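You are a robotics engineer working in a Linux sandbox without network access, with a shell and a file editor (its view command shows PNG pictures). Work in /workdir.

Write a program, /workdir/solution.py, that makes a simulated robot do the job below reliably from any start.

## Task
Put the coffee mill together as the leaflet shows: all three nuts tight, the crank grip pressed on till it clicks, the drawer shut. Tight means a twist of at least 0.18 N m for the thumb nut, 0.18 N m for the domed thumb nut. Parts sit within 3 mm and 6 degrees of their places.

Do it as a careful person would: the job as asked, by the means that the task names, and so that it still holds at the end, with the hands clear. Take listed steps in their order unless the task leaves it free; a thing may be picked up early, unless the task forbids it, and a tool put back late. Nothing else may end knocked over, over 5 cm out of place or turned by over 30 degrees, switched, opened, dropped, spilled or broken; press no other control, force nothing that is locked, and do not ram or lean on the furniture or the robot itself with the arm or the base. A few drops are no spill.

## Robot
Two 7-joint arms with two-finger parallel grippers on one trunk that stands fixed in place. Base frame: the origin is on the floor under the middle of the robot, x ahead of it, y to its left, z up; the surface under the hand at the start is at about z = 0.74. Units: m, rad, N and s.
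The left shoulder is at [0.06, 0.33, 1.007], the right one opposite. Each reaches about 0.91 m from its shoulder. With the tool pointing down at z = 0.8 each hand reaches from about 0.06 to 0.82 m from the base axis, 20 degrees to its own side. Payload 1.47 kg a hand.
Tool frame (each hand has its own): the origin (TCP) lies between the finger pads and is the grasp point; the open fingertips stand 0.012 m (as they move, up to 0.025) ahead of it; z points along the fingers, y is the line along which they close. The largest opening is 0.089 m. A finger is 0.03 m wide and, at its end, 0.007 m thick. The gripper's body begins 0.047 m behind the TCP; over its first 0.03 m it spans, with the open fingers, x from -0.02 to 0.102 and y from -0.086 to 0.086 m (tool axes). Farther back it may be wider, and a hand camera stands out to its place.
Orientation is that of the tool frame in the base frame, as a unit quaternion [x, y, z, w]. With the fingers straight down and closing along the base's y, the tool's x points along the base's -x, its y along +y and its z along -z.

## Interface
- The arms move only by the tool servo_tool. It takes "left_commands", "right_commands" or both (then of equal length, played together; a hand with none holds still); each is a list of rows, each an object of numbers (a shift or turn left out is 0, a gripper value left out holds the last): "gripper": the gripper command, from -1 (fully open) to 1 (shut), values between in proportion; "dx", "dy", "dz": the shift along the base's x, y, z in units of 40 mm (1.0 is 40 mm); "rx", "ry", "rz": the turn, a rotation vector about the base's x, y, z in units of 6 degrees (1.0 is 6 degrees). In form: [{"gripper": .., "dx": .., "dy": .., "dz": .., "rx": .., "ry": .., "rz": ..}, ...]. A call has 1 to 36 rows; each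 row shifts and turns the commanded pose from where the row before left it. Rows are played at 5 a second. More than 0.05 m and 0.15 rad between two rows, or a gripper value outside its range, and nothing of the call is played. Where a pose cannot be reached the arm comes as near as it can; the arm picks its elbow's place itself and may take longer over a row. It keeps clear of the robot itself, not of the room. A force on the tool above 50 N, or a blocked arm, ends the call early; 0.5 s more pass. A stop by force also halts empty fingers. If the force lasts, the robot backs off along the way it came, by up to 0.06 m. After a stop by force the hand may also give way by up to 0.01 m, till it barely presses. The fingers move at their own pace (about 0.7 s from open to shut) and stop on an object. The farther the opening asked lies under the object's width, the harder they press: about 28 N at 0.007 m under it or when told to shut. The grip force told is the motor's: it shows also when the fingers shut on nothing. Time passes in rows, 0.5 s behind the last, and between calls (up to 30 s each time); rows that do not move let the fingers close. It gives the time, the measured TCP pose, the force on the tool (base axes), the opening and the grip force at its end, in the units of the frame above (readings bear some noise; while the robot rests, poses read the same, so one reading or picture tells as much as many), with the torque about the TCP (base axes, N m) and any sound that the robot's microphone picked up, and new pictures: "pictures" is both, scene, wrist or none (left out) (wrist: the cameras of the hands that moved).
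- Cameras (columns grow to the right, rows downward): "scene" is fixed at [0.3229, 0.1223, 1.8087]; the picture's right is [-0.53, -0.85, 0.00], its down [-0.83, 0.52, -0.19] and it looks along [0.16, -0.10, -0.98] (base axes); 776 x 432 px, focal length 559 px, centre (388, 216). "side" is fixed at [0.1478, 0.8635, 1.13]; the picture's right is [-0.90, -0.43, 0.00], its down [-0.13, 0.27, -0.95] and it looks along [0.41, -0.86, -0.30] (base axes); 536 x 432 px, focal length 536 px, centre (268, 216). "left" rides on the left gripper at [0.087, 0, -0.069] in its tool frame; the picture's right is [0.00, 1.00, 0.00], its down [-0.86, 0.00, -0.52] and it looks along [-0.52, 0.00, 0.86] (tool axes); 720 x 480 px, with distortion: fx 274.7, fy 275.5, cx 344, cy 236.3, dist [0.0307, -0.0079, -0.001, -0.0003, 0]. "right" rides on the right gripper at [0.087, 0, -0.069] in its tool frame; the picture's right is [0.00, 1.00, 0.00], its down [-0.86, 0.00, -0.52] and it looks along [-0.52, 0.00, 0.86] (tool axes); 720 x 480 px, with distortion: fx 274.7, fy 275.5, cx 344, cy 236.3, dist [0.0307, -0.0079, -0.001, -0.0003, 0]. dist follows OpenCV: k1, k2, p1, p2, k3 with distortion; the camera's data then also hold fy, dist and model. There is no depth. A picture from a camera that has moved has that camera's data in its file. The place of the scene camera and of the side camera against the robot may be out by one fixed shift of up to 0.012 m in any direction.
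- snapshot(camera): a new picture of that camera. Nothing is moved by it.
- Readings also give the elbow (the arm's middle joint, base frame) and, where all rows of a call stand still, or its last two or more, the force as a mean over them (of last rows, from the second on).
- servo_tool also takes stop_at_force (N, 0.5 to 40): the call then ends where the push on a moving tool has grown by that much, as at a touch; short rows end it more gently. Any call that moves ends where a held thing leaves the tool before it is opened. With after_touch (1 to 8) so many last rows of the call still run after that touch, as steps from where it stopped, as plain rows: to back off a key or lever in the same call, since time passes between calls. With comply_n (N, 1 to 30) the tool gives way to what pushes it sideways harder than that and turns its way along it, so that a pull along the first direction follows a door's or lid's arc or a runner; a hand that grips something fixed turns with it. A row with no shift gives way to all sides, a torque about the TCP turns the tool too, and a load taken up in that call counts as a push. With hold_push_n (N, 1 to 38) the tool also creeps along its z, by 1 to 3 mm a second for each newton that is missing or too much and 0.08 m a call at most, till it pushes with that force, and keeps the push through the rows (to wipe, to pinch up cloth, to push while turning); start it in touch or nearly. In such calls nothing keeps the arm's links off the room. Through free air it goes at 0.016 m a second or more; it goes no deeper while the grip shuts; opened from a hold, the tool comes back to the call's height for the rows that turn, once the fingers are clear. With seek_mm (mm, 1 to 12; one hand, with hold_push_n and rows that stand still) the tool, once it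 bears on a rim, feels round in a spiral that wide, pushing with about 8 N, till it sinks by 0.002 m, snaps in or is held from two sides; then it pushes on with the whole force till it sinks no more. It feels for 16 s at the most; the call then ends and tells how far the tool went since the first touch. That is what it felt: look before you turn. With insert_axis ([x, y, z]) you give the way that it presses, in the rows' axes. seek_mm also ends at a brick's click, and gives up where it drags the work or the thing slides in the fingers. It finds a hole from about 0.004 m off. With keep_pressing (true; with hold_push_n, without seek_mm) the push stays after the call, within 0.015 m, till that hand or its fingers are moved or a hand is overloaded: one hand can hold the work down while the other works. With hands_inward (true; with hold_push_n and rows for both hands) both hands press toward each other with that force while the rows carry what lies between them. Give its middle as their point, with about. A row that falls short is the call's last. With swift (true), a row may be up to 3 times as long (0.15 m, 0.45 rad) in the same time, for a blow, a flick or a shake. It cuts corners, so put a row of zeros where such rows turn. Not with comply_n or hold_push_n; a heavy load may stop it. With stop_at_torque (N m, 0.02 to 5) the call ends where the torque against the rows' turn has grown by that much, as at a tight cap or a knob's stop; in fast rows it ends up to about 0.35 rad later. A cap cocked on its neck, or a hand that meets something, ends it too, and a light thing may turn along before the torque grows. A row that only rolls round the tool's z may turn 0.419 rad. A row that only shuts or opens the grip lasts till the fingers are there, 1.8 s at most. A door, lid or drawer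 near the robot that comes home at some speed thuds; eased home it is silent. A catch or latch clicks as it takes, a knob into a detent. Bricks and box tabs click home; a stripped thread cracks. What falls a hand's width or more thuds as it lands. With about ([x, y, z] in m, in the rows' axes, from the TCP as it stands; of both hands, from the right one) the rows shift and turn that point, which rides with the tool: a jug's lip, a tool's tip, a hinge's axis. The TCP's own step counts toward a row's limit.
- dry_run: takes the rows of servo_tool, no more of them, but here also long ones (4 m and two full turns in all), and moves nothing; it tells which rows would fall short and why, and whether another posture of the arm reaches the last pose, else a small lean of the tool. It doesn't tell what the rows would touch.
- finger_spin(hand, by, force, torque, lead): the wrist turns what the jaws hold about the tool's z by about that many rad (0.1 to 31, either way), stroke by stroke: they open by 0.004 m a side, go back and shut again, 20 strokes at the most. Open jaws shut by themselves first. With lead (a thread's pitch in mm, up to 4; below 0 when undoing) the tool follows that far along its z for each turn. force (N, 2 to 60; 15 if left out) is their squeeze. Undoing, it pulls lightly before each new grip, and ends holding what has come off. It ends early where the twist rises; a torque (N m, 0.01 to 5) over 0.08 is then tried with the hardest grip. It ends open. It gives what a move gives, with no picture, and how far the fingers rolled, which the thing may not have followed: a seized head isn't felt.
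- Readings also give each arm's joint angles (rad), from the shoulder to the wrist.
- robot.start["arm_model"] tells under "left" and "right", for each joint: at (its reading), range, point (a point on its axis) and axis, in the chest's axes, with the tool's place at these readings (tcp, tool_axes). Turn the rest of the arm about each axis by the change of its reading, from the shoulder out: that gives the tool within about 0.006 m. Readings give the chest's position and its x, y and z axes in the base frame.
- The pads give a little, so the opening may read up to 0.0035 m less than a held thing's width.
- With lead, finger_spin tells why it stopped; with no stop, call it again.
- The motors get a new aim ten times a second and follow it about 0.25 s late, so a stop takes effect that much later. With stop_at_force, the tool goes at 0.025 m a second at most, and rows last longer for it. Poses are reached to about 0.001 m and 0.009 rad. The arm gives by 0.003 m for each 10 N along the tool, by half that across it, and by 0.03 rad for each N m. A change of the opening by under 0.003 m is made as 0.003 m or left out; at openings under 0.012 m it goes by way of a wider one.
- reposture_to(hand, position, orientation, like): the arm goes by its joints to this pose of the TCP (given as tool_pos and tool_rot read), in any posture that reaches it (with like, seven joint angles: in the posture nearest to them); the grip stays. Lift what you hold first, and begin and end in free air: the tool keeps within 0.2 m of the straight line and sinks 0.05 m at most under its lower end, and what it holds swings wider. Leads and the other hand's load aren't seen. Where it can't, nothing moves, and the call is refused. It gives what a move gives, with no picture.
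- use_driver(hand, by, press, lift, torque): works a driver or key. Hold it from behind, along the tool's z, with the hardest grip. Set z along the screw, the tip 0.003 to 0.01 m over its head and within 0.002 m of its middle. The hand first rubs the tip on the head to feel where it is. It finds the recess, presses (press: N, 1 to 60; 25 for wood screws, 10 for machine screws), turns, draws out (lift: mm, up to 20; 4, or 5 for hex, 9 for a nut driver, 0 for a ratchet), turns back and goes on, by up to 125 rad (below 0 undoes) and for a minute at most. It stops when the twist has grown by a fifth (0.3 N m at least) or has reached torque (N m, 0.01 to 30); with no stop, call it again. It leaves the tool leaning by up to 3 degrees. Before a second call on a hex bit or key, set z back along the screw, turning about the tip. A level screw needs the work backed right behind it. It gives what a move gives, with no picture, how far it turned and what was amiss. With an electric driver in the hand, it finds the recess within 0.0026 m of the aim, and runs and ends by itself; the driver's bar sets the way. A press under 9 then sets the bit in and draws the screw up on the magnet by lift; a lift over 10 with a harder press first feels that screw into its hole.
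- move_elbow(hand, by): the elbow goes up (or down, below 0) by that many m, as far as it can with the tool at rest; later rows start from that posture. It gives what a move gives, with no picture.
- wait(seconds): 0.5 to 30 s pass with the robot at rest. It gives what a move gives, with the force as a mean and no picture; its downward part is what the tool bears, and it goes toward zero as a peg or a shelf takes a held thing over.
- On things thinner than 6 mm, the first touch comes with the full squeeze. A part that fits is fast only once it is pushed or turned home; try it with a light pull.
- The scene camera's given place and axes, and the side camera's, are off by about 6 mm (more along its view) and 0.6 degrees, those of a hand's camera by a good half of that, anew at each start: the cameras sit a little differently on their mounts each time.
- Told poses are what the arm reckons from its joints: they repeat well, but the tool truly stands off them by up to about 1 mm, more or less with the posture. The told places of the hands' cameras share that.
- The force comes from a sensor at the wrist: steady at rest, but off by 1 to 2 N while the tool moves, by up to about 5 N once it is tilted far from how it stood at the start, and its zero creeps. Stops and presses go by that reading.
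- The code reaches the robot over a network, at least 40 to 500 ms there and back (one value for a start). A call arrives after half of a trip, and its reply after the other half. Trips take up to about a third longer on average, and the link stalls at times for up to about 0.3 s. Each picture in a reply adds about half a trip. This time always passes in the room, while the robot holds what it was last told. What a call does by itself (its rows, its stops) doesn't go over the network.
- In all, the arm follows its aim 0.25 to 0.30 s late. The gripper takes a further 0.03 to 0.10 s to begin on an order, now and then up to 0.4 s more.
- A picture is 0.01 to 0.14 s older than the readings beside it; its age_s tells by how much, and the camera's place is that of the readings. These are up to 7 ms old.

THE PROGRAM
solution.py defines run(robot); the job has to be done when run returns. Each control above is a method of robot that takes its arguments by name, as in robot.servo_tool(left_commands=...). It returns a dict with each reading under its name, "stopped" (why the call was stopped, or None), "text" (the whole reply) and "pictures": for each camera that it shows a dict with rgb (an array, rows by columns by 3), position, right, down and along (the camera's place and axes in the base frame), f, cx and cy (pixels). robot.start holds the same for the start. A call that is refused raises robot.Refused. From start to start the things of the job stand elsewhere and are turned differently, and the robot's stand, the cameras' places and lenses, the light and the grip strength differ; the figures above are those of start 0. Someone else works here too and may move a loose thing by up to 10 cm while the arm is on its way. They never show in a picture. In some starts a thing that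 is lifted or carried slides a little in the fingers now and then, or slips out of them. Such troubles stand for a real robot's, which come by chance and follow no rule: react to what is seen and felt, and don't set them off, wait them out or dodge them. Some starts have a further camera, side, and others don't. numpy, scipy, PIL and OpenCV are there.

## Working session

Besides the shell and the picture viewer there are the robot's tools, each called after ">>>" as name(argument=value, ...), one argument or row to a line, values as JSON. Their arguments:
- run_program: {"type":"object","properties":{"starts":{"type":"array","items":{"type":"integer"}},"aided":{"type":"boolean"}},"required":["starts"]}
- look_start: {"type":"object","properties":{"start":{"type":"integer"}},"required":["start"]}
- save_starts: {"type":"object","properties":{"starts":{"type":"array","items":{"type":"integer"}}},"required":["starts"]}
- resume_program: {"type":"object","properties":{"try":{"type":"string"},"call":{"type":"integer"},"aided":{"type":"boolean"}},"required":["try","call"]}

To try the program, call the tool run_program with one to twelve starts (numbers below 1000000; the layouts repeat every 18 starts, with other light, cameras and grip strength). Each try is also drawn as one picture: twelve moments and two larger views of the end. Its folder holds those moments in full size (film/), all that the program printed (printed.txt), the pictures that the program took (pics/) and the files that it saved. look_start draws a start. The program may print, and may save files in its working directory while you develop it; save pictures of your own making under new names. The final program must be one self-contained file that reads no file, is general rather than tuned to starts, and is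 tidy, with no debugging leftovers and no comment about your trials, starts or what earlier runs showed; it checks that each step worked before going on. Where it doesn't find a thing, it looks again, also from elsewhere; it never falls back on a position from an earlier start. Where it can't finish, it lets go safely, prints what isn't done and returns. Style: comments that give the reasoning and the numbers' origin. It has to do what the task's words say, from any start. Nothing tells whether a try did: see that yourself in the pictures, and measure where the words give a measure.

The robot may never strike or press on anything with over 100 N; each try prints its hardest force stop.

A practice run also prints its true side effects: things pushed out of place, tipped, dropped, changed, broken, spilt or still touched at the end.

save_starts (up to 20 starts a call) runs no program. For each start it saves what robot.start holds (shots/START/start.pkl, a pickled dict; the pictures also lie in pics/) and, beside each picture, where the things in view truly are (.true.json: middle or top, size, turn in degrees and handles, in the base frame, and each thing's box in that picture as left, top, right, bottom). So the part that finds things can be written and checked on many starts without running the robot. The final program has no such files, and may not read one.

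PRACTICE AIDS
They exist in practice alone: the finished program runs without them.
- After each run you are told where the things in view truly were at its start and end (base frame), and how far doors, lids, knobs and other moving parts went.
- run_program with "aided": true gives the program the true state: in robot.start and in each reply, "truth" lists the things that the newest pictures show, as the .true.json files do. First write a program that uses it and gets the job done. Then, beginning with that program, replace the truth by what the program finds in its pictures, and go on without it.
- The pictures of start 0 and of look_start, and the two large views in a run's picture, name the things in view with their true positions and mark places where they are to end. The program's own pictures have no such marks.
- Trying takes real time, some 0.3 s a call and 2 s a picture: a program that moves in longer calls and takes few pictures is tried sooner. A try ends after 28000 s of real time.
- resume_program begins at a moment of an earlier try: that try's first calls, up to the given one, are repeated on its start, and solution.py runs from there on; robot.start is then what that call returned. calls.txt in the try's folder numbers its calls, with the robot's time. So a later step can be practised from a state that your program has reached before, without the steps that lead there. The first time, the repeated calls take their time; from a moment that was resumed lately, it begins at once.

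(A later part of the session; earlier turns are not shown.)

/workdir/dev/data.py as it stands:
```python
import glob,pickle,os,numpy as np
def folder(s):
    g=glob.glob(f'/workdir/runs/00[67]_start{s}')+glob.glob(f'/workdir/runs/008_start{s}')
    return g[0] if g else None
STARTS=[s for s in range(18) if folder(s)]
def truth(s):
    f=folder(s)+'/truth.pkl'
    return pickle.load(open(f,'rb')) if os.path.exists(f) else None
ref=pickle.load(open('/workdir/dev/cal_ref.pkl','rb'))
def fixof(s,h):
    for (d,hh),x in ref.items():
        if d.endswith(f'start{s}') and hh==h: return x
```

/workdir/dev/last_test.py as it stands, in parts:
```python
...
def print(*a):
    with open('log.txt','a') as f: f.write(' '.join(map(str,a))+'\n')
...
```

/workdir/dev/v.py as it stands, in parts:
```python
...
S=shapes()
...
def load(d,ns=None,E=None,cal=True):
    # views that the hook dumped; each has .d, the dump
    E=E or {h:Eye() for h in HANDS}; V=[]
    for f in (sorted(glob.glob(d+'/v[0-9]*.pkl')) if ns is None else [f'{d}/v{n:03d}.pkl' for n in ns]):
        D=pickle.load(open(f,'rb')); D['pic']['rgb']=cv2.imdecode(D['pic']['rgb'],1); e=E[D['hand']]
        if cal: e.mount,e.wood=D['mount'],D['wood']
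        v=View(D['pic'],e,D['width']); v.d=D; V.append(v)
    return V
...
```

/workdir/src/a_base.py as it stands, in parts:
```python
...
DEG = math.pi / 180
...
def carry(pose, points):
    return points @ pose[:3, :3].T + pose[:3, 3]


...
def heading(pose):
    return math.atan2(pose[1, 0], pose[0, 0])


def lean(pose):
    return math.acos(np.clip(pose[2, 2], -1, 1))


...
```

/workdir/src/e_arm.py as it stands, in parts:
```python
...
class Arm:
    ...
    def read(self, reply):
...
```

```bash
cd /workdir; cat src/i_job.py; cat dev/hook.py dev/trace.py dev/mk.sh dev/lg.sh
```

```text
# ---------------------------------------------------------------- putting the mill together

# For each part, in mm: the height of its seat in the mill, how far above that it first meets the mill, and
# how far above it the part is let go. Nuts rest on their threads, and the grip on its catch; ring, bush and
# washer are guided by then and drop the last bit, which keeps the fingers off the mill.
SEATS = {"spindle": (64, 8, 0), "ring": (72, 14, 7), "hopper": (86, 59.5, 0), "nut": (91, 11, 6),
         "bush": (134, 49.5, 4), "washer": (146, 37.5, 2), "crank": (154, 29.5, 0), "dome": (172, 11.5, 6),
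         "grip": (157.2, 15.8, 2)}
TIGHT = 0.27        # N m: half as much again as the task asks, and under the 0.3 at which the pads slip
GIVE = 0.15 * MM    # the arm gives so far for each newton across the tool


def sideways(spin=0.0, *offset):
    """A step of the tool: a turn about the vertical, and a shift."""
    return np.r_[np.hstack(offset) if offset else np.zeros(3), 0, 0, spin]


class Job(Handler):
    """The leaflet's steps."""

    def part(self, kind):
        return next(part for part in self.mill.riders if part.kind == kind)

    def site_costs(self, poses):
        """How well each pose of the body suits the work.

        The left hand turns all three nuts. With the body turned 141 degrees from that arm's bearing,
        each stud leaves it the widest swing, the slot faces it, and the crank points between the arms.
        """
        middles = poses[:, :2, 3]
        bearings = np.arctan2(*(middles - self.left.shoulder[:2]).T[::-1])
        askew = wrap(np.arctan2(poses[:, 1, 0], poses[:, 0, 0]) - bearings + 141 * DEG)
        left, right = (norm(middles - arm.shoulder[:2]) for arm in self.arms)
        costs = (askew / (20 * DEG)) ** 4 + ((left - 0.53) / 0.08) ** 4 + (right / 0.66) ** 12
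        for part in self.loose():
            points = part.skin[:60]
            gaps = norm((np.abs(placed(np.linalg.inv(poses), points)[..., :2]) - 0.0725).clip(0)).min(1)
            costs += (0.035 / gaps.clip(MM)) ** 2
        return costs

    def site(self):
        """The best pose for the body on bare wood."""
        body = self.mill
        free = (self.bare | within(body.middle, 0.115)) & (self.relief(body).heights(MAP, 3) < TABLE + MM) \
            & (ndimage.distance_transform_edt(self.top) * MAP_CELL > 0.02)
        places = MAP[::3, ::3][(free & within(self.left.shoulder, 0.64) & within(self.right.shoulder, 0.75))[::3, ::3]]
        poses = np.array([shift(place) @ turn(Z, math.atan2(*(place - self.left.shoulder)[1::-1]) + angle * DEG)
                          for place in places for angle in range(-161, -120, 10)] + [body.pose])
        sole = placed(poses, grid(*[np.linspace(-0.075, 0.075, 12)] * 2, [0]).reshape(-1, 3))
        cells = ((sole - MAP[0, 0]) / MAP_CELL + 0.5).astype(int)[..., :2].clip(0, np.array(free.shape) - 1)
        poses = poses[np.r_[free[cells[:-1, :, 0], cells[:-1, :, 1]].all(1), True]]
        return poses[self.site_costs(poses).argmin()]

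    def place_body(self):
        self.empty_hands()
        if self.setbacks:       # something may have come to lie on the site
            self.survey()
        body = self.mill
        self.orient_mill()
        for _ in range(3):
            site = self.site()
            now, best = self.site_costs(np.array([body.pose, site]))
            if now < best + 2:
                return
            grasps, relief = Grasps(body), self.relief(body)
            self.bare |= within(body.middle, 0.11)
            self.carry_over(body, grasps, *(Holds(self.arms, grasps, [pose], relief) for pose in (body.pose, site)))
            self.orient_mill()
        raise Trouble("the body doesn't come to stand as it should")

    def sight(self, arm, base):
        """One picture that shows both how the part sits in the hand and where its base stands."""
        view, guess, others = arm.check_hold(), base.at(base.pose), self.others(base)
        fit([guess], [view], others, (2.5, 1.2, 0.7), doubt((2, 2, 0.3), (0.1, 0.1, 1 if base is self.mill else 4)))
        if match(guess, [view], others) < FAINT:
            raise Trouble(f"the {base.kind} is no longer where it was")
        base.move(guess.pose)

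    def line_up(self, arm, base, seat, height):
        """Brings the held part to a height above its seat, which is given in the base's frame."""
        self.travel(arm, raised(base.pose @ seat, height) @ arm.grasp)
        self.sight(arm, base)
        if arm.lower(raised(base.pose @ seat, height) @ arm.grasp) > 3 * MM:
            raise Trouble(f"something is in the way of the {arm.part.kind}")
        self.sight(arm, base)
        arm.settle(raised(base.pose @ seat, height) @ arm.grasp)

    def work_in(self, arm, pose):
        """Lowers the held part to the pose, feeling for the way where it catches. True if it gets there."""
        part, down = arm.part, {"hold_push_n": 3, "insert_axis": [0, 0, -1]}

        def left():
            return part.pose[2, 3] - pose[2, 3]

        for _ in range(4):
            arm.feel(raised(arm.tool, -left() - (0 if part.kind in ("ring", "bush", "washer") else 3 * MM)), step=2 * MM)
            stuck = left()
            if stuck < 2.5 * MM:
                return True
            # The hopper's holes must find the studs, and the crank the flats of the hexagon, 60 degrees apart.
            if part.kind in ("hopper", "crank") and stuck < 20 * MM:
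                sweep = [-1.2] * 30 + [1.2] * 60 if part.kind == "crank" else [-0.25] * 10 + [0.25] * 20 + [-0.25] * 10
                for first in range(0, len(sweep), 5):
                    hub = (part.pose[:3, 3] - arm.tool[:3, 3]).tolist()
                    arm.send([sideways(angle * DEG) for angle in sweep[first:first + 5]], about=hub, **down)
                    if left() < stuck - 3 * MM:
                        break
            if left() > stuck - 2 * MM:
                arm.send([np.zeros(6)] * 3, seek_mm=4, **down)
            if left() > stuck - 1.5 * MM:
                break
        return False

    def is_seated(self, part, base, seat, slack=0.0):
        """Looks whether the part is at its seat, or up to the slack above it, and notes it if so."""
        views = self.locate_mill(self.look_round(part.at(base.pose @ seat), 2, without=part))
        if base is not self.mill:
            fit([base], views, self.others(base), prior=doubt(1, (0.3, 0.3, 4)))
        goal = base.pose @ seat
        guess = part.at(raised(goal, slack))
        fit([guess], views, self.others(part), (2.5, 1.2, 0.7), doubt(3, 4))
        off = difference(guess.pose, goal)
        seated = match(guess, views, self.others(part)) > FAINT and norm(off[:2]) < 3 * MM \
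            and -3 * MM < off[2] < slack + 3 * MM and norm(off[3:5]) < 6 * DEG
        self.note(part, seated)
        if seated:      # only the crank is free to stand otherwise than its seat
            part.move(raised(goal, slack) @ turn(Z, off[5] * (part.kind == "crank")))
        return seated

    def note(self, part, mounted):
        for group in (self.things, self.mill.riders):
            if part in group:
                group.remove(part)
        (self.mill.riders if mounted else self.things).append(part)

    def mount(self, part, base, seat):
        """Brings a part from the table to its seat."""
        _, entry, release = np.array(SEATS[part.kind]) * MM
        arm, goal, opening = self.fetch(part, raised(base.pose @ seat, release), 38 * DEG * (part.kind == "crank"))
        target = inverse(base.pose) @ goal
        for _ in range(3):
            self.line_up(arm, base, target, entry - release + 8 * MM)
            if self.work_in(arm, base.pose @ target):
                break
        else:
            raise Trouble(f"the {part.kind} doesn't go on")
        if part.kind == "crank":        # turned back, with the spindle, to point as in the leaflet
            hub = (part.pose[:3, 3] - arm.tool[:3, 3]).tolist()
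            arm.send([sideways(wrap(heading(base.pose @ seat) - heading(part.pose)) / 8)] * 8, about=hub)
        arm.let_go(opening)

    def install(self, part, x=0.0, y=0.0):
        """Fits a part x and y mm off the axis of the mill or, for the grip, of the crank's hub, and makes it fast."""
        base = self.part("crank") if part.kind == "grip" else self.mill
        height, _, release = np.array(SEATS[part.kind]) * MM
        seat = shift(x * MM, y * MM, TABLE + height - base.pose[2, 3])
        finish = {"nut": self.fasten, "dome": self.fasten, "grip": self.press_grip}.get(part.kind)
        slack = release if finish else 0
        if not self.setbacks or self.left.part or self.right.part or not self.is_seated(part, base, seat, slack):
            self.mount(part, base, seat)
            if not self.is_seated(part, base, seat, slack):
                raise Trouble(f"the {part.kind} doesn't sit in its place")
        if finish:
            finish(part)
            if not self.is_seated(part, base, seat):
                raise Trouble(f"the {part.kind} isn't down on its seat")

    def descend(self, arm, goal, width, alone=True):
        """Takes an empty hand down to a tight spot."""
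        self.travel(arm, goal, width, alone)
        if arm.lower(goal) > 3 * MM:
            raise Trouble(f"something is in the way of the {arm.name} hand")
        arm.settle(goal)

    def swing_round(self, nut, hindrance=None):
        """The left tool's pose at the start of a stroke on the nut, and the angle that it may turn from there."""
        arm, axis = self.left, np.r_[nut.pose[:2, 3], TABLE + SEATS[nut.kind][0] * MM]
        behind = math.atan2(*(axis - arm.shoulder)[1::-1]) + 180 * DEG
        # The fingertips reach down to 6 mm above the seat: they hold the knurl all along its way.
        tools = np.array([raised(shift(axis), 6 * MM + finger_reach(0.025)) @ pointing(behind + angle * DEG)
                          for angle in range(-160, 161, 5)])
        able = (strain(arm, tools) < np.inf) & (hand_clearance(arm, tools, self.relief(nut), 0.034, 0.025) > 2.5 * MM)
        if hindrance:
            able &= hindrance.gap(placed(tools, hand_points(0.034, 0.025)), hindrance.WIDE) > 5 * MM
        runs, _ = ndimage.label(able)
        run = np.flatnonzero(runs == np.bincount(runs, able).argmax())
        if not able.any() or len(run) < 8:
            raise Trouble(f"the left hand has no room to turn the {nut.kind}")
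        spare = max(len(run) - 25, 0) // 2      # 120 degrees a stroke are enough
        return tools[run[-1 - spare]], (len(run) - 1 - 2 * spare) * 5 * DEG

    def screw(self, nut, hindrance=None):
        """Turns a nut down, stroke by stroke, till the wrist feels it tight."""
        arm = self.left
        start, stroke = self.swing_round(nut, hindrance)
        self.descend(arm, start, 0.034, alone=not hindrance)
        count, rest_force, rest_torque = math.ceil(stroke / (22 * DEG)), arm.force, arm.torque
        snug, twist = False, 0
        arm.grip(0)
        for _ in range(round(12 * 2 * math.pi / stroke)):       # the threads are six turns long
            if not arm.holds(nut.kind):
                raise Trouble(f"the fingers missed the {nut.kind}")
            if snug:
                # The twist grows by up to 0.035 N m a degree, too fast for a stop that comes 0.25 s late.
                for _ in range(int(stroke / (2 * DEG))):
                    arm.send([sideways(-2 * DEG)])
                    twist = arm.torque[2] - rest_torque[2]
                    if twist > TIGHT:
                        break
                snug = twist > 0.06
            else:       # the pitch is 1 mm
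                snug = arm.send([sideways(-stroke / count, 0, 0, -stroke / count / (2 * math.pi) * MM)] * count,
                                stop_at_torque=0.12)
            if twist > 0.8 * TIGHT:         # a weak grip slips a little sooner
                break
            # A push from the side shows that the hand isn't on the nut's axis. Half of it is yielded to.
            back = sideways(wrap(yaw(start) - yaw(arm.tool)), (arm.force - rest_force)[:2] * GIVE / 2,
                            start[2, 3] - arm.tool[2, 3])
            arm.send([np.zeros(6)] + [back / count] * count + [np.zeros(6)] * 2, [0.034] * (count + 2) + [0])
        else:
            raise Trouble(f"the {nut.kind} doesn't get tight")
        arm.grip(0.034)
        nut.move(shift(nut.pose[:2, 3], TABLE + SEATS[nut.kind][0] * MM))

    def fork_crank(self):
        """Puts the right hand's fingers to both sides of the crank's pin, nearly level to leave the left hand room."""
        arm, crank, relief = self.right, self.part("crank"), self.relief()
        pin = carry(crank.pose, np.array([THROW, 0, 17]) * MM)
        tools = np.array([shift(pin) @ pointing(heading(crank.pose) + skew * DEG, tilt * DEG) @ shift(0, 0, -0.012)
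                          for skew in range(-45, 46, 15) for tilt in (55, 65, 75)])
        costs = strain(arm, tools) + crowding(hand_clearance(arm, tools, relief, 0.03, 0.013)) \
            + 6 * (1 + dot(tools[:, :3, 2], crank.pose[:3, 0])) - 15 * tools[:, 2, 2] + self.whim(len(tools))
        self.park(self.left)
        for fork in tools[np.argsort(costs)[:np.isfinite(costs).sum()]]:
            if arm.reaches(sum(self.route(arm, arm.tool, fork, relief), []) + [fork]):
                self.descend(arm, fork, 0.03)
                return arm.grip(0.0125)
        raise Trouble("the right hand can't hold the crank")

    def fasten(self, nut):
        """Screws a nut tight. The spindle would turn along with the domed one, so the crank is held meanwhile."""
        if nut.kind == "nut":
            return self.screw(nut)
        self.fork_crank()
        self.screw(nut, Relief([carry(self.right.tool, hand_points(0.013, 0.013))]))
        self.park(self.left)
        self.right.grip(0.03)

    def shut_tool(self, tools):
        """The arm and the one of the tool poses that suit shut fingers best."""
        relief = self.relief()
        costs = np.array([strain(arm, tools) + crowding(hand_clearance(arm, raised(tools, 10 * MM), relief, 0, 0))
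                          for arm in self.arms]) + self.whim((2, len(tools)))
        if costs.min() == np.inf:
            raise Trouble("no hand can push there")
        return self.arms[cheapest(costs)[0]], tools[cheapest(costs)[1]]

    def press_grip(self, grip):
        """Presses on the grip's top with shut fingers, as it would slide between the pads, till it clicks."""
        top = carry(grip.pose, grip.shape.high[2] * Z)
        arm, tool = self.shut_tool(np.array([raised(shift(top), finger_reach(0)) @ around @ DOWN
                                             for around in headings(15)]))
        self.descend(arm, raised(tool, 6 * MM), 0)
        if not arm.feel(raised(tool, -6 * MM), step=2 * MM):
            raise Trouble("the fingers missed the grip")
        for force in (12, 20, 27, 33, 38):
            if not self.clicked():
                arm.send([np.zeros(6)] * 12, hold_push_n=force)
        arm.rise(30 * MM)
        if not self.clicked():
            raise Trouble("the grip doesn't click")

    def clicked(self):
        return any(sound in arm.heard for arm in self.arms for sound in ("snap", "click"))

    def insert_drawer(self, drawer):
        """Slides the drawer half-way in, 5 mm above the slot's floor: as far as the fingers on its wall allow."""
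        outside, halfway = shift(0, -0.145, 0.018), shift(0, -0.068, 0.018)
        arm, _, opening = self.fetch(drawer, self.mill.pose @ halfway)
        self.travel(arm, self.mill.pose @ outside @ arm.grasp)
        arm.check_hold()
        if arm.lower(self.mill.pose @ outside @ arm.grasp) > 3 * MM:
            raise Trouble("something is in the way of the drawer")
        # The camera now faces away from the mill. The slot has 1.8 mm of play a side, so tries 2 mm apart find it.
        for aside in (0, 2, -2, 4, -4):
            start, end = (self.mill.pose @ shift(aside * MM, 0, 0) @ place @ arm.grasp for place in (outside, halfway))
            arm.settle(start)
            arm.feel(end, step=3 * MM)
            if norm(difference(end, arm.tool)[:3]) < 12 * MM:
                break
            arm.move(start, step=10 * MM)
        else:
            raise Trouble("the drawer doesn't go into its slot")
        if not arm.feel(raised(arm.tool, -12 * MM), 2.5, 1.5 * MM):
            arm.move(start, step=10 * MM)
            raise Trouble("the slot's floor isn't under the drawer")
        arm.let_go(opening)
        self.note(drawer, True)
        arm.rise(40 * MM)

    def install_drawer(self, drawer):
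        """Puts the drawer in and pushes its knob. There is no catch, and the mill itself slides at about 10 N."""
        if drawer not in self.mill.riders:
            self.insert_drawer(drawer)
        arm, tool = self.shut_tool(np.array([self.mill.pose @ shift(0, -0.175, 0.052) @ pointing(90 * DEG, tilt * DEG)
                                             for tilt in (-20, -25)]))
        inward, seat = self.mill.pose[:3, 1], shift(0, -0.0212, 0.013)
        self.descend(arm, tool, 0)
        # With the drawer shut the TCP stands 110 mm from the mill's axis.
        arm.feel(shift(0.072 * inward) @ tool, 5, 1.5 * MM)
        arm.move(shift(-0.03 * inward) @ arm.tool, step=10 * MM)
        drawer.move(self.mill.pose @ seat)
        if not self.is_seated(drawer, self.mill, seat):
            self.note(drawer, True)     # it is in the slot all the same, and needs another push
            raise Trouble("the drawer isn't shut")

    def steps(self):
        """The leaflet's steps in their order: what each is called, and the call that does it."""
        yield "find the parts", self.survey
        yield "stand the body ready", self.place_body
        for kind in ("spindle", "ring", "hopper"):
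            yield f"fit the {kind}", self.install, self.loose(kind)[0]
        for nut, side in zip(self.loose("nut"), (1, -1)):
            yield "screw a thumb nut on", self.install, nut, side * STUD, side * STUD
        for kind in ("bush", "washer", "crank", "dome"):
            yield f"fit the {kind}", self.install, self.loose(kind)[0]
        for arm in self.arms:
            arm.heard = ""      # from here on a click is the grip's
        yield "press the grip on", self.install, self.loose("grip")[0], THROW
        yield "put the drawer in", self.install_drawer, self.loose("drawer")[0]


def run(robot):
    job = Job(robot)
    for name, *call in job.steps():
        try:
            job.persist(*call)
        except Trouble as trouble:
            print(f"Not done: {name} ({trouble}), and the leaflet's steps after that.")
            break
    else:
        print("The mill is put together.")
    try:
        job.persist(job.finish)
    except Trouble:
        print("The hands couldn't be brought clear.")


# ---- dev hook
import pickle, time, os, traceback
np.set_printoptions(precision=4, suppress=True, linewidth=200)
_T0 = time.process_time()
_STATE = {'t': 0, 'n': 0, 'truth': {}, 'calls': 0, 'bench': None}
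def log(*a):
    with open('log.txt', 'a') as f: f.write(f"[{_STATE['calls']} {_STATE['t']:.0f}s] " + ' '.join(map(str, a)) + '\n')
_KIND = {'coffee mill body':'body','burr spindle':'spindle','ring burr':'ring','red hopper':'hopper','white bush':'bush','thrust washer':'washer','crank':'crank','grounds drawer':'drawer','thumb nut':'nut','domed thumb nut':'dome','crank grip':'grip','coffee mill leaflet':'leaflet'}
def _kind(t):
    if t['name'] == 'grey drying board': return 'big board' if max(t['size']) > 0.3 else 'small board'
    return _KIND.get(t['name'])
class _Spy:
    def __init__(s, r): s.r = r; s.start = r.start; s.Refused = r.Refused; _STATE['last'] = None
    def __getattr__(s, name):
        def call(**kw):
            _STATE['calls'] += 1
            o = getattr(s.r, name)(**kw)
            if 't' in o: _STATE['t'] = o['t']
            if name == 'snapshot':
                _STATE['last'] = o['pictures'][kw['camera']]; _STATE['truth'] = o.get('truth') or []
            odd = {k: v for k, v in o.items() if k not in ('text', 'pictures', 'truth', 't') and not k.startswith(('left_', 'right_', 'chest')) and 'joints allow' not in k and v and 'asked' not in str(v)}
            if odd: log('   !', name, str(odd)[:330])
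            return o
        return call
_look = Arm.look
def _dump_look(arm):
    v = _look(arm); v.number = _STATE['n']; _STATE['n'] += 1; b = _STATE['bench']
    pic = dict(_STATE['last']); pic['rgb'] = cv2.imencode('.png', pic['rgb'])[1]
    pickle.dump(dict(pic=pic, hand=arm.name, width=arm.width, mount=arm.eye.mount, wood=arm.eye.wood, tool=arm.tool, joints=arm.joints, truth=_STATE['truth'], call=_STATE['calls'],
                     label=_STATE.get('label'), held=arm.part and arm.part.kind, grasp=arm.grasp, taken=arm.taken, things=[(t.kind, t.pose) for t in b.things]), open(f'v{v.number:03d}.pkl', 'wb'))
    return v
Arm.look = _dump_look
_init = Bench.__init__
def _init2(s, robot): _STATE['bench'] = s; _init(s, robot)
Bench.__init__ = _init2
def verr(thing):
    T = [t for t in _STATE['truth'] if _kind(t) == thing.kind]
    if not T: return f'{thing.middle} lean {lean(thing.pose)/DEG:.0f}'
    t = min(T, key=lambda t: norm(thing.middle - t['centre']))
    return f"err {np.round((thing.middle - t['centre']) * 1000, 1)} lean {lean(thing.pose)/DEG:.0f}/{t['tilt']}" + ('' if thing.shape.turned else f" yaw {wrap(heading(thing.pose)/DEG - t['yaw'], 360):.1f}")
RESUME = None
def _wrap(cls, name, after=None, before=None):
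    f = getattr(cls, name)
    def g(*a, **k):
        if before: before(*a, **k)
        try: r = f(*a, **k)
        except Trouble as e:
            if not hasattr(e, 'seen'): e.seen = 1; log('TROUBLE in', name, e)
            raise
        if after: after(r, *a, **k)
        return r
    setattr(cls, name, g)
def _label(name):
    def f(s, *a, **k): _STATE['label'] = (name, next((x.kind for x in a if isinstance(x, Thing)), None))
    return f
def _mm(v): return np.round(np.array(v) * 1000, 1)
def _desc(arm, t): return f"{arm.name[0]} t{np.degrees(norm(swing(t))):.0f} s{Posture(arm.shoulder,t).spin/DEG:.0f}"
_search = search
def search(thing, place, views, known, tries=4, hunches=()):
    r = _search(thing, place, views, known, tries, hunches)
    if tries > 4: log('  close', thing.kind, f'{r[0]:.2f}', verr(r[1]))
    return r
_fit_held = fit_held
def fit_held(part, taken, last, view):
    r = _fit_held(part, taken, last, view); d = difference(inverse(r[1]), inverse(taken)); _STATE['held'] = f'held {r[0]:.2f} {_mm(d[:3])} {np.round(d[3:]/DEG,1)}'
    return r
def _rel(a, b):
    T = [[t for t in _STATE['truth'] if _kind(t) == x.kind] for x in (a, b)]
    if not all(T): return ''
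    ta, tb = (min(t, key=lambda t: norm(x.middle - t['centre'])) for t, x in zip(T, (a, b)))
    return f"rel {_mm((a.middle - ta['centre']) - (b.middle - tb['centre']))}"
_wrap(Job, 'survey', lambda r, s: log('survey', ' | '.join(f'{t.kind} {_mm(t.middle).round()}' for t in s.things), 'cpu', round(time.process_time() - _T0)), _label('survey'))
_wrap(Job, 'locate', None, _label('locate'))
_wrap(Job, 'orient_mill', lambda r, s: log('  mill', _mm(s.mill.pose[:2, 3]), verr(s.mill)), _label('orient'))
_wrap(Job, 'choose', lambda c, s, part, g, here, there: log('  plan', part.kind, _desc(s.arms[c[0]], here.way(c)[0] @ g.frames[c[1]]), '>', _desc(s.arms[c[0]], there.way(c)[0] @ g.frames[c[1]]), f'{here.costs[c]:.0f}+{there.costs[c]:.0f}+{g.costs[c[1]]:.0f}'))
_wrap(Job, 'pick', lambda arm, s, *a: log('  picked w', _mm(arm.width), 'F', arm.force), _label('pick'))
_wrap(Job, 'put', lambda r, s, arm, pose, o: log('  put', _mm(pose[:3, 3]), f'lean {lean(pose)/DEG:.0f}', _STATE.get('held')), _label('put'))
_wrap(Job, 'sight', lambda r, s, arm, base: log('  sight', _STATE['held'], verr(arm.part), f"| base {_STATE['m'][base.kind]:.2f}", verr(base), _rel(arm.part, base)), _label('sight'))
_wrap(Job, 'work_in', lambda r, s, arm, pose: log('  work_in', r, _mm(arm.part.pose[:3, 3] - pose[:3, 3]), 'F', arm.force))
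_match = match
def match(thing, views, others):
    r = _match(thing, views, others); _STATE['match'] = (r, thing.pose); _STATE.setdefault('m', {})[thing.kind] = r; return r
def _seated(r, s, part, base, seat, slack=0):
    m, p = _STATE['match']; d = difference(p, raised(base.pose @ seat, slack))
    log('  seated', r, part.kind, f'{m:.2f}', _mm(d[:3]), np.round(d[3:] / DEG), f"| mill {_STATE['m']['body']:.2f}", verr(s.mill))
_wrap(Job, 'is_seated', _seated, _label('seated'))
_settle = Arm.settle
def _settle2(arm, goal):
    errs = []; mv = arm.move
    def m(*a, **k): errs.append(difference(goal, arm.tool)); return mv(*a, **k)
    arm.move = m
    try: _settle(arm, goal)
    finally: del arm.move
    errs.append(difference(goal, arm.tool))
    with open('settle.txt', 'a') as f: f.write(repr(np.round(np.array(errs) * 1000, 2).tolist()) + '\n')
Arm.settle = _settle2
_wrap(Job, 'screw', lambda r, s, *a: log('  screwed'))
_wrap(Job, 'swing_round', lambda r, s, *a: log('  stroke', round(r[1] / DEG)))
_wrap(Job, 'fork_crank', lambda r, s: log('  fork', _desc(s.right, s.right.tool), s.right.joints.round(2)))
for _n in ('line_up', 'mount', 'install', 'fetch', 'locate_mill', 'look_round', 'descend', 'press_grip', 'install_drawer', 'place_body', 'put_aside', 'back_off'): _wrap(Job, _n)
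_send = Arm.send
def _send2(arm, steps, width=None, **o):
    before = arm.tool; r = _send(arm, steps, width, **o)
    if 'seek_mm' in o or 'hold_push_n' in o or r or 'stop_at_torque' in o or (len(steps) == 1 and steps[0][5] == -2 * DEG):
        log('    .', ','.join(o), r, _mm(arm.tool[:3, 3] - before[:3, 3]), f'z {arm.tool[2,3]*1000:.1f} yaw {yaw(arm.tool)/DEG:.0f}', 'F', arm.force, 'Tz', arm.torque[2], f'w {arm.width*1000:.1f}')
    return r
Arm.send = _send2
_reaches = Arm.reaches
Arm.reaches = lambda arm, poses: _reaches(arm, poses)
def _save(job, k):
    th = lambda t: (t.kind, t.pose)
    pickle.dump(dict(k=k, things=[th(t) for t in job.things], riders=[th(t) for t in job.mill.riders], eyes=[a.eye.__dict__ for a in job.arms], bare=job.bare, top=job.top, near=job.near), open(f'state{k:02d}.pkl', 'wb'))
def run(robot):
    job = Job(_Spy(robot)); first = 0; steps = job.steps()
    if RESUME:
        D = pickle.load(open(RESUME, 'rb')); first = D['k']; mk = lambda l: [Thing(k, job.shapes[k], p) for k, p in l]
        riders = mk(D['riders']); job.things = riders + mk(D['things']); job.mill = [t for t in job.things if t.kind == 'body'][0]; job.bare, job.top, job.near = D['bare'], D['top'], D.get('near', D['top'])
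        for a, e in zip(job.arms, D['eyes']): a.eye.__dict__.update(e)
        job.views = [job.left.look()]
    for k, (name, *call) in enumerate(steps):
        if k < first:
            for x in call:
                if any(x is r for r in riders): job.note(x, True)
            continue
        if k: _save(job, k)
        log('STEP', k, name, 'cpu', round(time.process_time() - _T0))
        if k > globals().get('LAST', 99): break
        try: job.persist(*call)
        except Trouble as e: log('GAVE UP', e); print('gave up', name); break
        except Exception: log(traceback.format_exc()); raise
    else: print('done')
    try: job.persist(job.finish)
    except Trouble as e: log('not clear', e)
    log('END cpu', round(time.process_time() - _T0))
cd /workdir
if [ "$1" = final ]; then cat src/*.py > solution.py; else cat src/*.py dev/hook.py dev/${1:-trace}.py > solution.py; fi
python -c "import ast;ast.parse(open('/workdir/solution.py').read())"; wc -l solution.py
d=/workdir/runs/$1; grep -v "${2:-\.  False\|\. stop_at_torque False\|since the fir}" $d/log.txt | sed 's/lean 0\/0//g; s/  */ /g' | cut -c1-${W:-190}
```

```bash
cd /workdir; ls runs | tail -12; grep -v "hardest press" runs/029_start27/log.txt | grep -n -i -B12 -A6 "blocked" | cut -c1-260 | head -60
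```

```text
028_start0
028_start1
028_start10
028_start3
029_start18
029_start20
029_start21
029_start23
029_start24
029_start27
029_start28
029_start32
198-[546 1151s]     . stop_at_force True [  1.   -0.1 -19.9] z 939.2 yaw -164 F [-0.6  0.5  0. ] Tz -0.02 w 22.0
199-[547 1153s]     . about,hold_push_n,insert_axis False [-0.5  0.3  0. ] z 939.2 yaw -169 F [0.1 0.1 2.3] Tz -0.01 w 22.0
200-[548 1154s]     . about,hold_push_n,insert_axis False [ 0.1 -0.4 -0.2] z 939.0 yaw -175 F [ 0.  -0.2  2.3] Tz -0.02 w 22.0
201-[549 1156s]     . about,hold_push_n,insert_axis False [-0.1  0.1 -0.1] z 938.9 yaw 179 F [-0.2  0.2  0.2] Tz -0.02 w 22.0
202-[550 1158s]     . about,hold_push_n,insert_axis False [-0.1  0.5 -2.5] z 936.4 yaw 173 F [-0.4  0.2 -0.8] Tz -0.01 w 22.0
203-[551 1160s]     . about,hold_push_n,insert_axis False [ 0.5 -0.6 -5.8] z 930.6 yaw 166 F [-0.4  0.3 -0.8] Tz -0.01 w 22.0
204-[552 1162s]     . stop_at_force True [-0.2  0.2 -8.1] z 922.5 yaw 166 F [-0.5  0.2  0.2] Tz -0.01 w 22.0
205-[552 1162s]   work_in True [ 0.3 -0.1  1.1] F [-0.5  0.2  0.2]
206-[559 1176s]   seated True crank 0.45 [-0.6  0.2  0.4] [ 0. -1. -0.] | mill 0.43 err [0.1 0.8 0. ] lean 0/0 yaw 0.4
207-[559 1176s] STEP 10 fit the dome cpu 176
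208-[566 1192s]   close dome 0.42 err [-0.3  0.2 -0.7] lean 174/173
209-[567 1192s]   plan dome l t69 s-111 > l t15 s-5 5+1+7
210:[570 1207s] TROUBLE in pick stopped in row 8 (left hand): the arm was blocked (forearm on something outside); the commanded pose is now the measured one
211-[588 1248s]   seated False dome -0.01 [ 2.1  2.5 -1. ] [2. 4. 0.] | mill 0.43 err [-0.3  0.9  0.1] lean 0/0 yaw 0.1
212-[595 1265s]   close dome 0.37 err [-0.5  0.  -0.8] lean 172/173
213-[599 1278s]   plan dome r t67 s140 > r t15 s-76 5+1+7
214-[605 1290s]   picked w 23.9 F [-1.8  1.2  0.2]
215-[607 1296s] TROUBLE in put stopped in row 25 (right hand): the held thing left the tool; the commanded pose is now the measured one
216-[622 1327s]   seated False dome 0.00 [ 3.2 -3.6 -2. ] [-1.  3. -0.] | mill 0.42 err [-0.4  1.3 -0.1] lean 0/0 yaw 0.5
```

```bash
cd /workdir; for s in 18 20 21 23 27 32; do echo == $s; grep "TROUBLE\|GAVE\|END" runs/029_start$s/log.txt | cut -c1-150; done
```

```text
== 18
[766 1544s] END cpu 202
== 20
[768 1572s] TROUBLE in install_drawer the drawer isn't shut
[794 1630s] TROUBLE in install_drawer the drawer isn't shut
[825 1689s] TROUBLE in install_drawer the drawer isn't shut
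[853 1755s] TROUBLE in install_drawer the drawer isn't shut
[880 1811s] TROUBLE in install_drawer the drawer isn't shut
[911 1873s] END cpu 205
== 21
[859 1911s] TROUBLE in install_drawer the drawer doesn't go into its slot
[900 1999s] TROUBLE in install_drawer the drawer isn't shut
[924 2049s] TROUBLE in install_drawer the drawer isn't shut
[950 2101s] TROUBLE in install_drawer the drawer isn't shut
[977 2155s] TROUBLE in install_drawer the drawer isn't shut
[1003 2207s] TROUBLE in install_drawer the drawer isn't shut
[1003 2207s] GAVE UP it went wrong six times
[1009 2216s] END cpu 570
== 23
[63 183s] TROUBLE in put stopped in row 16 (left hand): the held thing left the tool; the commanded pose is now the measured one
[369 808s] TROUBLE in pick the nut is no longer where it was
[847 1740s] END cpu 283
== 27
[570 1207s] TROUBLE in pick stopped in row 8 (left hand): the arm was blocked (forearm on something outside); the commanded pose is now the measured o
[607 1296s] TROUBLE in put stopped in row 25 (right hand): the held thing left the tool; the commanded pose is now the measured one
[925 1816s] TROUBLE in install_drawer the drawer doesn't go into its slot
[968 1907s] TROUBLE in install_drawer the drawer isn't shut
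[1001 1971s] END cpu 216
== 32
[378 864s] TROUBLE in locate the nut can't be found
[847 1860s] END cpu 251
```

```bash
cd /workdir; cat dev/v.py; sed -n 1,3p runs/029_start27/log.txt | cut -c1-900; grep -n "hardest" runs/029_start27/log.txt | head -3 | cut -c1-400; sed -n '566,572p' runs/029_start27/calls.txt | cut -c1-400; ls runs/029_start27 | grep -v "^v"
```

```text
import sys,glob,pickle,time,os
sys.path.insert(0,'/workdir/dev')
from data import *
for f in sorted(glob.glob('/workdir/src/[a-z]_*.py')): exec(compile(open(f).read(),f,'exec'))
KIND={'coffee mill body':'body','burr spindle':'spindle','ring burr':'ring','red hopper':'hopper','white bush':'bush','thrust washer':'washer','crank':'crank','grounds drawer':'drawer','thumb nut':'nut','domed thumb nut':'dome','crank grip':'grip','coffee mill leaflet':'leaflet'}
def kind_of(t):
    if t['name']=='grey drying board': return 'big board' if max(t['size'])>0.3 else 'small board'
    return KIND.get(t['name'])
def eyes_of(s,cal=True):
    E={}
    for h in HANDS:
        E[h]=Eye(); f=fixof(s,h)
        if cal and f is not None: E[h].mount=shift(f[:3])@turn(f[3:])
    return E
def loadview(f,E):
    pic,tr,last=pickle.load(open(f,'rb'))
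    h=min(HANDS,key=lambda h:norm(np.array(last[h+'_tool_pos'])-pic['position']))
    v=View(pic,E[h],last[h+'_gripper_width']); v.hand=h; v.truth=tr; v.last=last; v.name=os.path.basename(f)[:-4]; return v
def survey(s,E): return [loadview(f'{folder(s)}/s{k}_{h}.pkl',E) for k in (0,1,3,4) for h in HANDS]
def setwood(E,V):
    for h in HANDS:
        px=np.vstack([v.light[~v.outside&~v.fingers][::7] for v in V if v.eye is E[h]])
        m=(px[:,0]>1.3*px[:,1])&(px[:,1]>1.4*px[:,2])&(px[:,0]<3*px[:,1])
        E[h].wood=np.median(px[m],0).astype(np.float32)
def draw(v,things,c=None,half=None,out=400,others=(),gam=0.42):
    c=v.project(things[0].middle) if c is None else c
    half=half or max(14,things[0].shape.radius*1.15*v.focal[0]/carry(inverse(v.pose),things[0].middle)[2])
    sc=out/(2*half); M=np.array([[sc,0,out/2-sc*c[0]],[0,sc,out/2-sc*c[1]]])
    im=cv2.warpAffine(((v.light/v.eye.wood*[0.5,0.3,0.13]*1.2).clip(0,1)**gam*255).astype(np.uint8)[:,:,::-1].copy(),M,(out,out),flags=cv2.INTER_CUBIC)
    for t in things:
        p,n=visible_edges(v,t,[o for o in (*things,*others) if o is not t],2)
        for q in v.project(p)@M[:,:2].T+M[:,2]: cv2.circle(im,(int(q[0]*16),int(q[1]*16)),10,(0,255,0),-1,cv2.LINE_AA,4)
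    return im
def stack(ims,cols):
    H=max(i.shape[0] for i in ims);W=max(i.shape[1] for i in ims)
    ims=[cv2.copyMakeBorder(i,0,H-i.shape[0]+2,0,W-i.shape[1]+2,0) for i in ims]
    while len(ims)%cols: ims.append(ims[0]*0)
    return np.vstack([np.hstack(ims[i:i+cols]) for i in range(0,len(ims),cols)])
def truepose(t,shape):
    k=kind_of(t); R=turn(Z,t['yaw']*DEG)
    if k=='leaflet': return shift(t['centre'][:2],TABLE)@R@shift(0,-0.0965,0)
    if 'board' in k:
        if (t['size'][0]>t['size'][1]): R=R@turn(Z,90*DEG)
        return shift(t['centre'][:2],TABLE)@R
    return shift(t['centre'])@R@shift(-shape.middle)
def shapes():
    src=open('/workdir/src/b_shapes.py').read(); f='/tmp/shapes.pkl'
    if os.path.exists(f):
        a,b=pickle.load(open(f,'rb'))
        if a==src:
            S={}
            for k,d in b.items(): S[k]=Shape.__new__(Shape); S[k].__dict__=d
            return S
    S=make_shapes(); pickle.dump((src,{k:s.__dict__ for k,s in S.items()}),open(f,'wb')); return S
S=shapes()
def closeups(s,E,t):
    n=t['name'].replace(' ','_'); fs=sorted(glob.glob(f"{folder(s)}/c_{n}_*_[01].pkl"))
    fs=[f for f in fs if os.path.basename(f)[len(n)+3:].split('_')[0].lstrip('-').isdigit() and abs(int(os.path.basename(f)[len(n)+3:].split('_')[0])-t['centre'][1]*1000)<2]
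    return [loadview(f,E) for f in fs]
def true_thing(t,V):
    # the truth gives no direction of tilt: try some
    k=kind_of(t); sh=S[k]; th=Thing(k,sh,truepose(t,sh))
    if t['tilt']>1 and 'board' not in k:
        best=None
        for a in np.arange(0,360,15 if t['tilt']<170 else 360)*DEG:
            R=turn([math.cos(a),math.sin(a),0],t['tilt']*DEG); R=R@turn(Z,t['yaw']*DEG); R=R@turn(Z,wrap(t['yaw']*DEG-heading(R)))
            c=th.at(shift(t['centre'])@R@shift(-sh.middle)); sc=[]
            for v in V:
                p,n=visible_edges(v,c)
                if len(p)>8: sc.append(edge_offsets(v,p,n,1.5)[1].mean())
            if sc and (best is None or np.mean(sc)>best[0]): best=(np.mean(sc),c)
        th=best[1]
    return th
def perr(k,a,b):
    sh=S[k]; d=norm(carry(a,sh.middle)-carry(b,sh.middle))*1000
    if sh.turned:
        c=a[:3,2]@b[:3,2]; c=abs(c) if k in('ring','washer','bush') else c
        return d,math.acos(min(1,c))/DEG
    return d,min(norm(difference(a@turn(Z,q),b)[3:])/DEG for q in ((0,np.pi) if k in('hopper','small board') else (0,)))
def edge_offsets(v,p,n,spread):
    o,c=edges_across(v,p,n,int(2.5*spread)+1); m=c*np.exp(-0.5*(o/spread)**2); b=np.arange(len(p)),m.argmax(1); return o[b],m[b]
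def level(th,z):
    p=th.pose; th.pose=shift(p[0,3],p[1,3],z)@turn(Z,heading(p))
def rundir(n):
    return sorted(glob.glob(f'/workdir/runs/{n}*'))[-1]
def load(d,ns=None,E=None,cal=True):
    # views that the hook dumped; each has .d, the dump
    E=E or {h:Eye() for h in HANDS}; V=[]
    for f in (sorted(glob.glob(d+'/v[0-9]*.pkl')) if ns is None else [f'{d}/v{n:03d}.pkl' for n in ns]):
        D=pickle.load(open(f,'rb')); D['pic']['rgb']=cv2.imdecode(D['pic']['rgb'],1); e=E[D['hand']]
        if cal: e.mount,e.wood=D['mount'],D['wood']
        v=View(D['pic'],e,D['width']); v.d=D; V.append(v)
    return V
def labels(d):
    return [pickle.load(open(f,'rb'))['label'] for f in sorted(glob.glob(d+'/v[0-9]*.pkl'))]
def raw(v): return v.d['pic']['rgb'][:,:,::-1]
def tr_of(d): return pickle.load(open(d+'/truth.pkl','rb'))
def terr(th,T):
    c=[t for t in T if kind_of(t)==th.kind]
    if not c: return None,None
    t=min(c,key=lambda t:norm(th.middle-t['centre']))
    if th.kind=='leaflet': return t,(norm(th.pose[:2,3]-truepose(t,th.shape)[:2,3])*1000,wrap(heading(th.pose)/DEG-t['yaw'],360))
    d=norm((th.middle-t['centre'])*(1,1,'board' not in th.kind))*1000
    if th.shape.turned:
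        l=lean(th.pose)/DEG; l=min(l,180-l) if th.kind in('ring','washer','bush') else l
        return t,(d,l-t['tilt'])
    return t,(d,wrap(heading(th.pose)/DEG-t['yaw'],90 if 'board' in th.kind else 180 if th.kind=='hopper' else 360))
RUN26=sorted(glob.glob('/workdir/runs/026_*'),key=lambda d:int(d.split('start')[1]))
[0 0s] STEP 0 find the parts cpu 6
[37 115s]   close nut 0.40 err [-0.1  0.2  0.2] lean 51/51
[44 133s]   close dome 0.41 err [-0.5  0.2 -0.8] lean 174/173
210:[570 1207s]    ! servo_tool {'stopped': 'stopped in row 8 (left hand): the arm was blocked (forearm on something outside); the commanded pose is now the measured one', 'hardest press of base, trunk or arm so far': '54 N', 'stops so far': 1, 'stopped in row 8 (left hand)': 'the arm was blocked (forearm on something outside); the commanded pose is now the me
212:[571 1208s]    ! servo_tool {'hardest press of base, trunk or arm so far': '54 N', 'stops so far': 1}
213:[572 1210s]    ! servo_tool {'hardest press of base, trunk or arm so far': '54 N', 'stops so far': 1}
566 1191.6 s snapshot
567 1196.1 s dry_run
568 1197.1 s servo_tool
569 1205.0 s servo_tool
570 1207.1 s servo_tool
571 1208.2 s servo_tool
572 1210.1 s servo_tool
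calls.txt
film
film.png
log.txt
pics
printed.txt
settle.txt
solution.py
state01.pkl
state02.pkl
state03.pkl
state04.pkl
state05.pkl
state06.pkl
state07.pkl
state08.pkl
state09.pkl
state10.pkl
state11.pkl
state12.pkl
```

```bash
cd /workdir; cat > /tmp/t1.py <<'E'
exec(open('/workdir/dev/v.py').read())
d='/workdir/runs/029_start27'
D=pickle.load(open(d+'/state10.pkl','rb'))
for k,p in D['things']+D['riders']: print(k,np.round(carry(p,S[k].middle),3),round(heading(p)/DEG),round(lean(p)/DEG))
for f in sorted(glob.glob(d+'/v[0-9]*.pkl')):
    x=pickle.load(open(f,'rb'))
    if 555<x['call']<600: print(f[-8:],x['call'],x['label'],x['hand'],np.round(x['tool'][:3,3],3),x['joints'])
E
python /tmp/t1.py; ls runs/029_start27/film; cat runs/029_start27/printed.txt | head
```

```text
body [0.503 0.189 0.791] -165 0
leaflet [0.809 0.117 0.871] -103 0
big board [ 0.507 -0.084  0.748] 0 0
small board [0.534 0.447 0.744] 176 0
drawer [0.624 0.527 0.771] -151 0
grip [ 0.594 -0.07   0.765] 0 0
dome [ 0.369 -0.055  0.752] 179 174
spindle [0.503 0.189 0.864] -165 0
ring [0.503 0.189 0.824] -165 0
hopper [0.503 0.189 0.85 ] -165 0
nut [0.467 0.124 0.839] -165 0
nut [0.54  0.253 0.839] -165 0
bush [0.503 0.189 0.88 ] -165 0
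washer [0.503 0.189 0.89 ] -165 0
crank [0.463 0.178 0.903] -165 0
v095.pkl 557 ('seated', 'crank') left [0.503 0.217 1.006] [-0.377  0.204  0.487  1.716  0.279  1.562  0.853]
v096.pkl 559 ('seated', 'crank') left [0.448 0.126 1.006] [-0.045  0.028  0.77   1.93  -0.456  1.443 -0.986]
v097.pkl 561 ('locate', 'dome') left [ 0.35  -0.074  0.833] [ 0.375  0.574  0.883  1.911 -0.923  1.286 -0.658]
v098.pkl 564 ('locate', 'dome') left [ 0.396 -0.062  0.835] [ 0.298  0.754  0.628  1.497 -0.143  1.428  0.665]
v099.pkl 566 ('locate', 'dome') left [ 0.369 -0.047  0.838] [0.405 0.171 0.442 2.321 0.192 0.494 2.244]
v100.pkl 577 ('pick', 'dome') left [0.44  0.172 0.951] [ 0.176 -0.316  0.276  2.457 -0.098  0.805 -2.368]
v101.pkl 580 ('pick', 'dome') left [0.504 0.086 0.93 ] [ 0.328  0.421  0.424  1.637 -0.52   1.492 -0.686]
v102.pkl 583 ('pick', 'dome') left [0.529 0.287 0.93 ] [-0.119  0.169  0.003  1.972  0.485  1.234  0.979]
v103.pkl 586 ('seated', 'dome') left [0.51  0.216 1.006] [-0.04   0.026  0.066  1.941  0.483  1.328  1.183]
v104.pkl 588 ('seated', 'dome') left [0.503 0.182 1.008] [ 0.169  0.045  0.269  1.866 -0.239  1.346 -1.066]
v105.pkl 590 ('locate', 'dome') left [ 0.363 -0.053  0.837] [ 0.48   0.178  0.456  2.311 -0.471  0.522 -2.084]
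v106.pkl 592 ('locate', 'dome') left [ 0.357 -0.078  0.833] [ 0.871  0.496  0.281  1.796 -0.564  1.229 -0.667]
v107.pkl 595 ('locate', 'dome') left [ 0.393 -0.042  0.833] [0.569 0.408 0.101 1.93  0.482 1.051 0.895]
00_0s.png
01_45s.png
02_153s.png
03_221s.png
04_315s.png
05_501s.png
06_687s.png
07_1046s.png
08_1224s.png
09_1432s.png
10_1762s.png
11_1971s.png
Trouble: stopped in row 8 (left hand): the arm was blocked (forearm on something outside); the commanded pose is now the measured one
Trouble: stopped in row 25 (right hand): the held thing left the tool; the commanded pose is now the measured one
Trouble: the drawer doesn't go into its slot
Trouble: the drawer isn't shut
done
```

View /workdir/runs/029_start27/film.png

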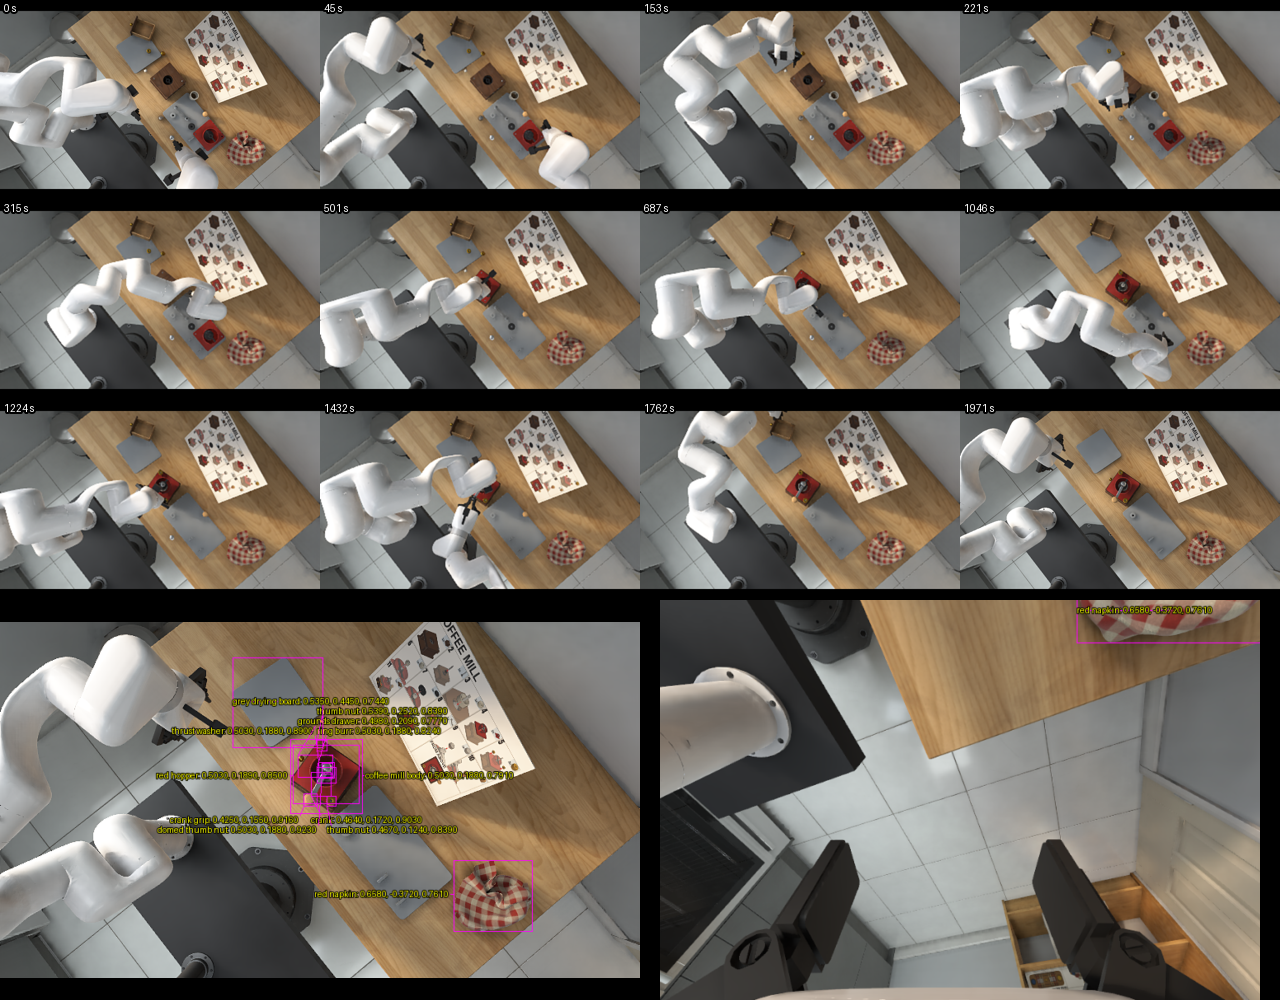

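```bash
cd /workdir; cp solution.py /tmp/solution_029.py; cat > solution.py <<'E'
import pickle, cv2
def run(robot):
    s = robot.start
    print({k: v for k, v in s.items() if k not in ('text', 'pictures', 'truth', 'arm_model')})
    for cam in ('scene', 'side', 'left'):
        try:
            robot.snapshot(camera=cam)
        except Exception as e: print(cam, e)
E
python - <<'E'
import pickle
s=pickle.load(open('/workdir/shots/0/start.pkl','rb'))
import pprint; pprint.pprint(s['arm_model']['left'],width=200,compact=True)
E
```

```text
{'at': [1.457, -0.32114, -0.87965, 2.04971, -0.25464, 1.30952, -2.47086],
 'axis': [[0.0, 0.0, -1.0], [0.9935, 0.1136, 0.0], [0.0359, -0.3137, -0.9489], [0.5502, 0.7988, -0.2433], [-0.7569, 0.6002, 0.2587], [0.6213, 0.7836, 0.0], [0.0003, -0.0003, 1.0]],
 'point': [[0.06, 0.33, 0.0], [0.06, 0.33, 0.0], [0.0495, 0.4219, 0.278], [0.0933, 0.3949, 0.2886], [0.3799, 0.1926, 0.2724], [0.3799, 0.1926, 0.2724], [0.4394, 0.1454, 0.1754]],
 'range': [[-3.05433, 3.05433], [-2.02458, 2.05949], [-3.05433, 3.05433], [-0.05236, 3.15905], [-3.05433, 3.05433], [-1.65806, 3.10669], [-3.05433, 3.05433]],
 'slides': [False, False, False, False, False, False, False],
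 'tcp': [0.4393, 0.1455, 0.0256],
 'tool_axes': [[-1.0, -0.0003, 0.0003], [-0.0003, 1.0, 0.0003], [-0.0003, 0.0003, -1.0]]}
```

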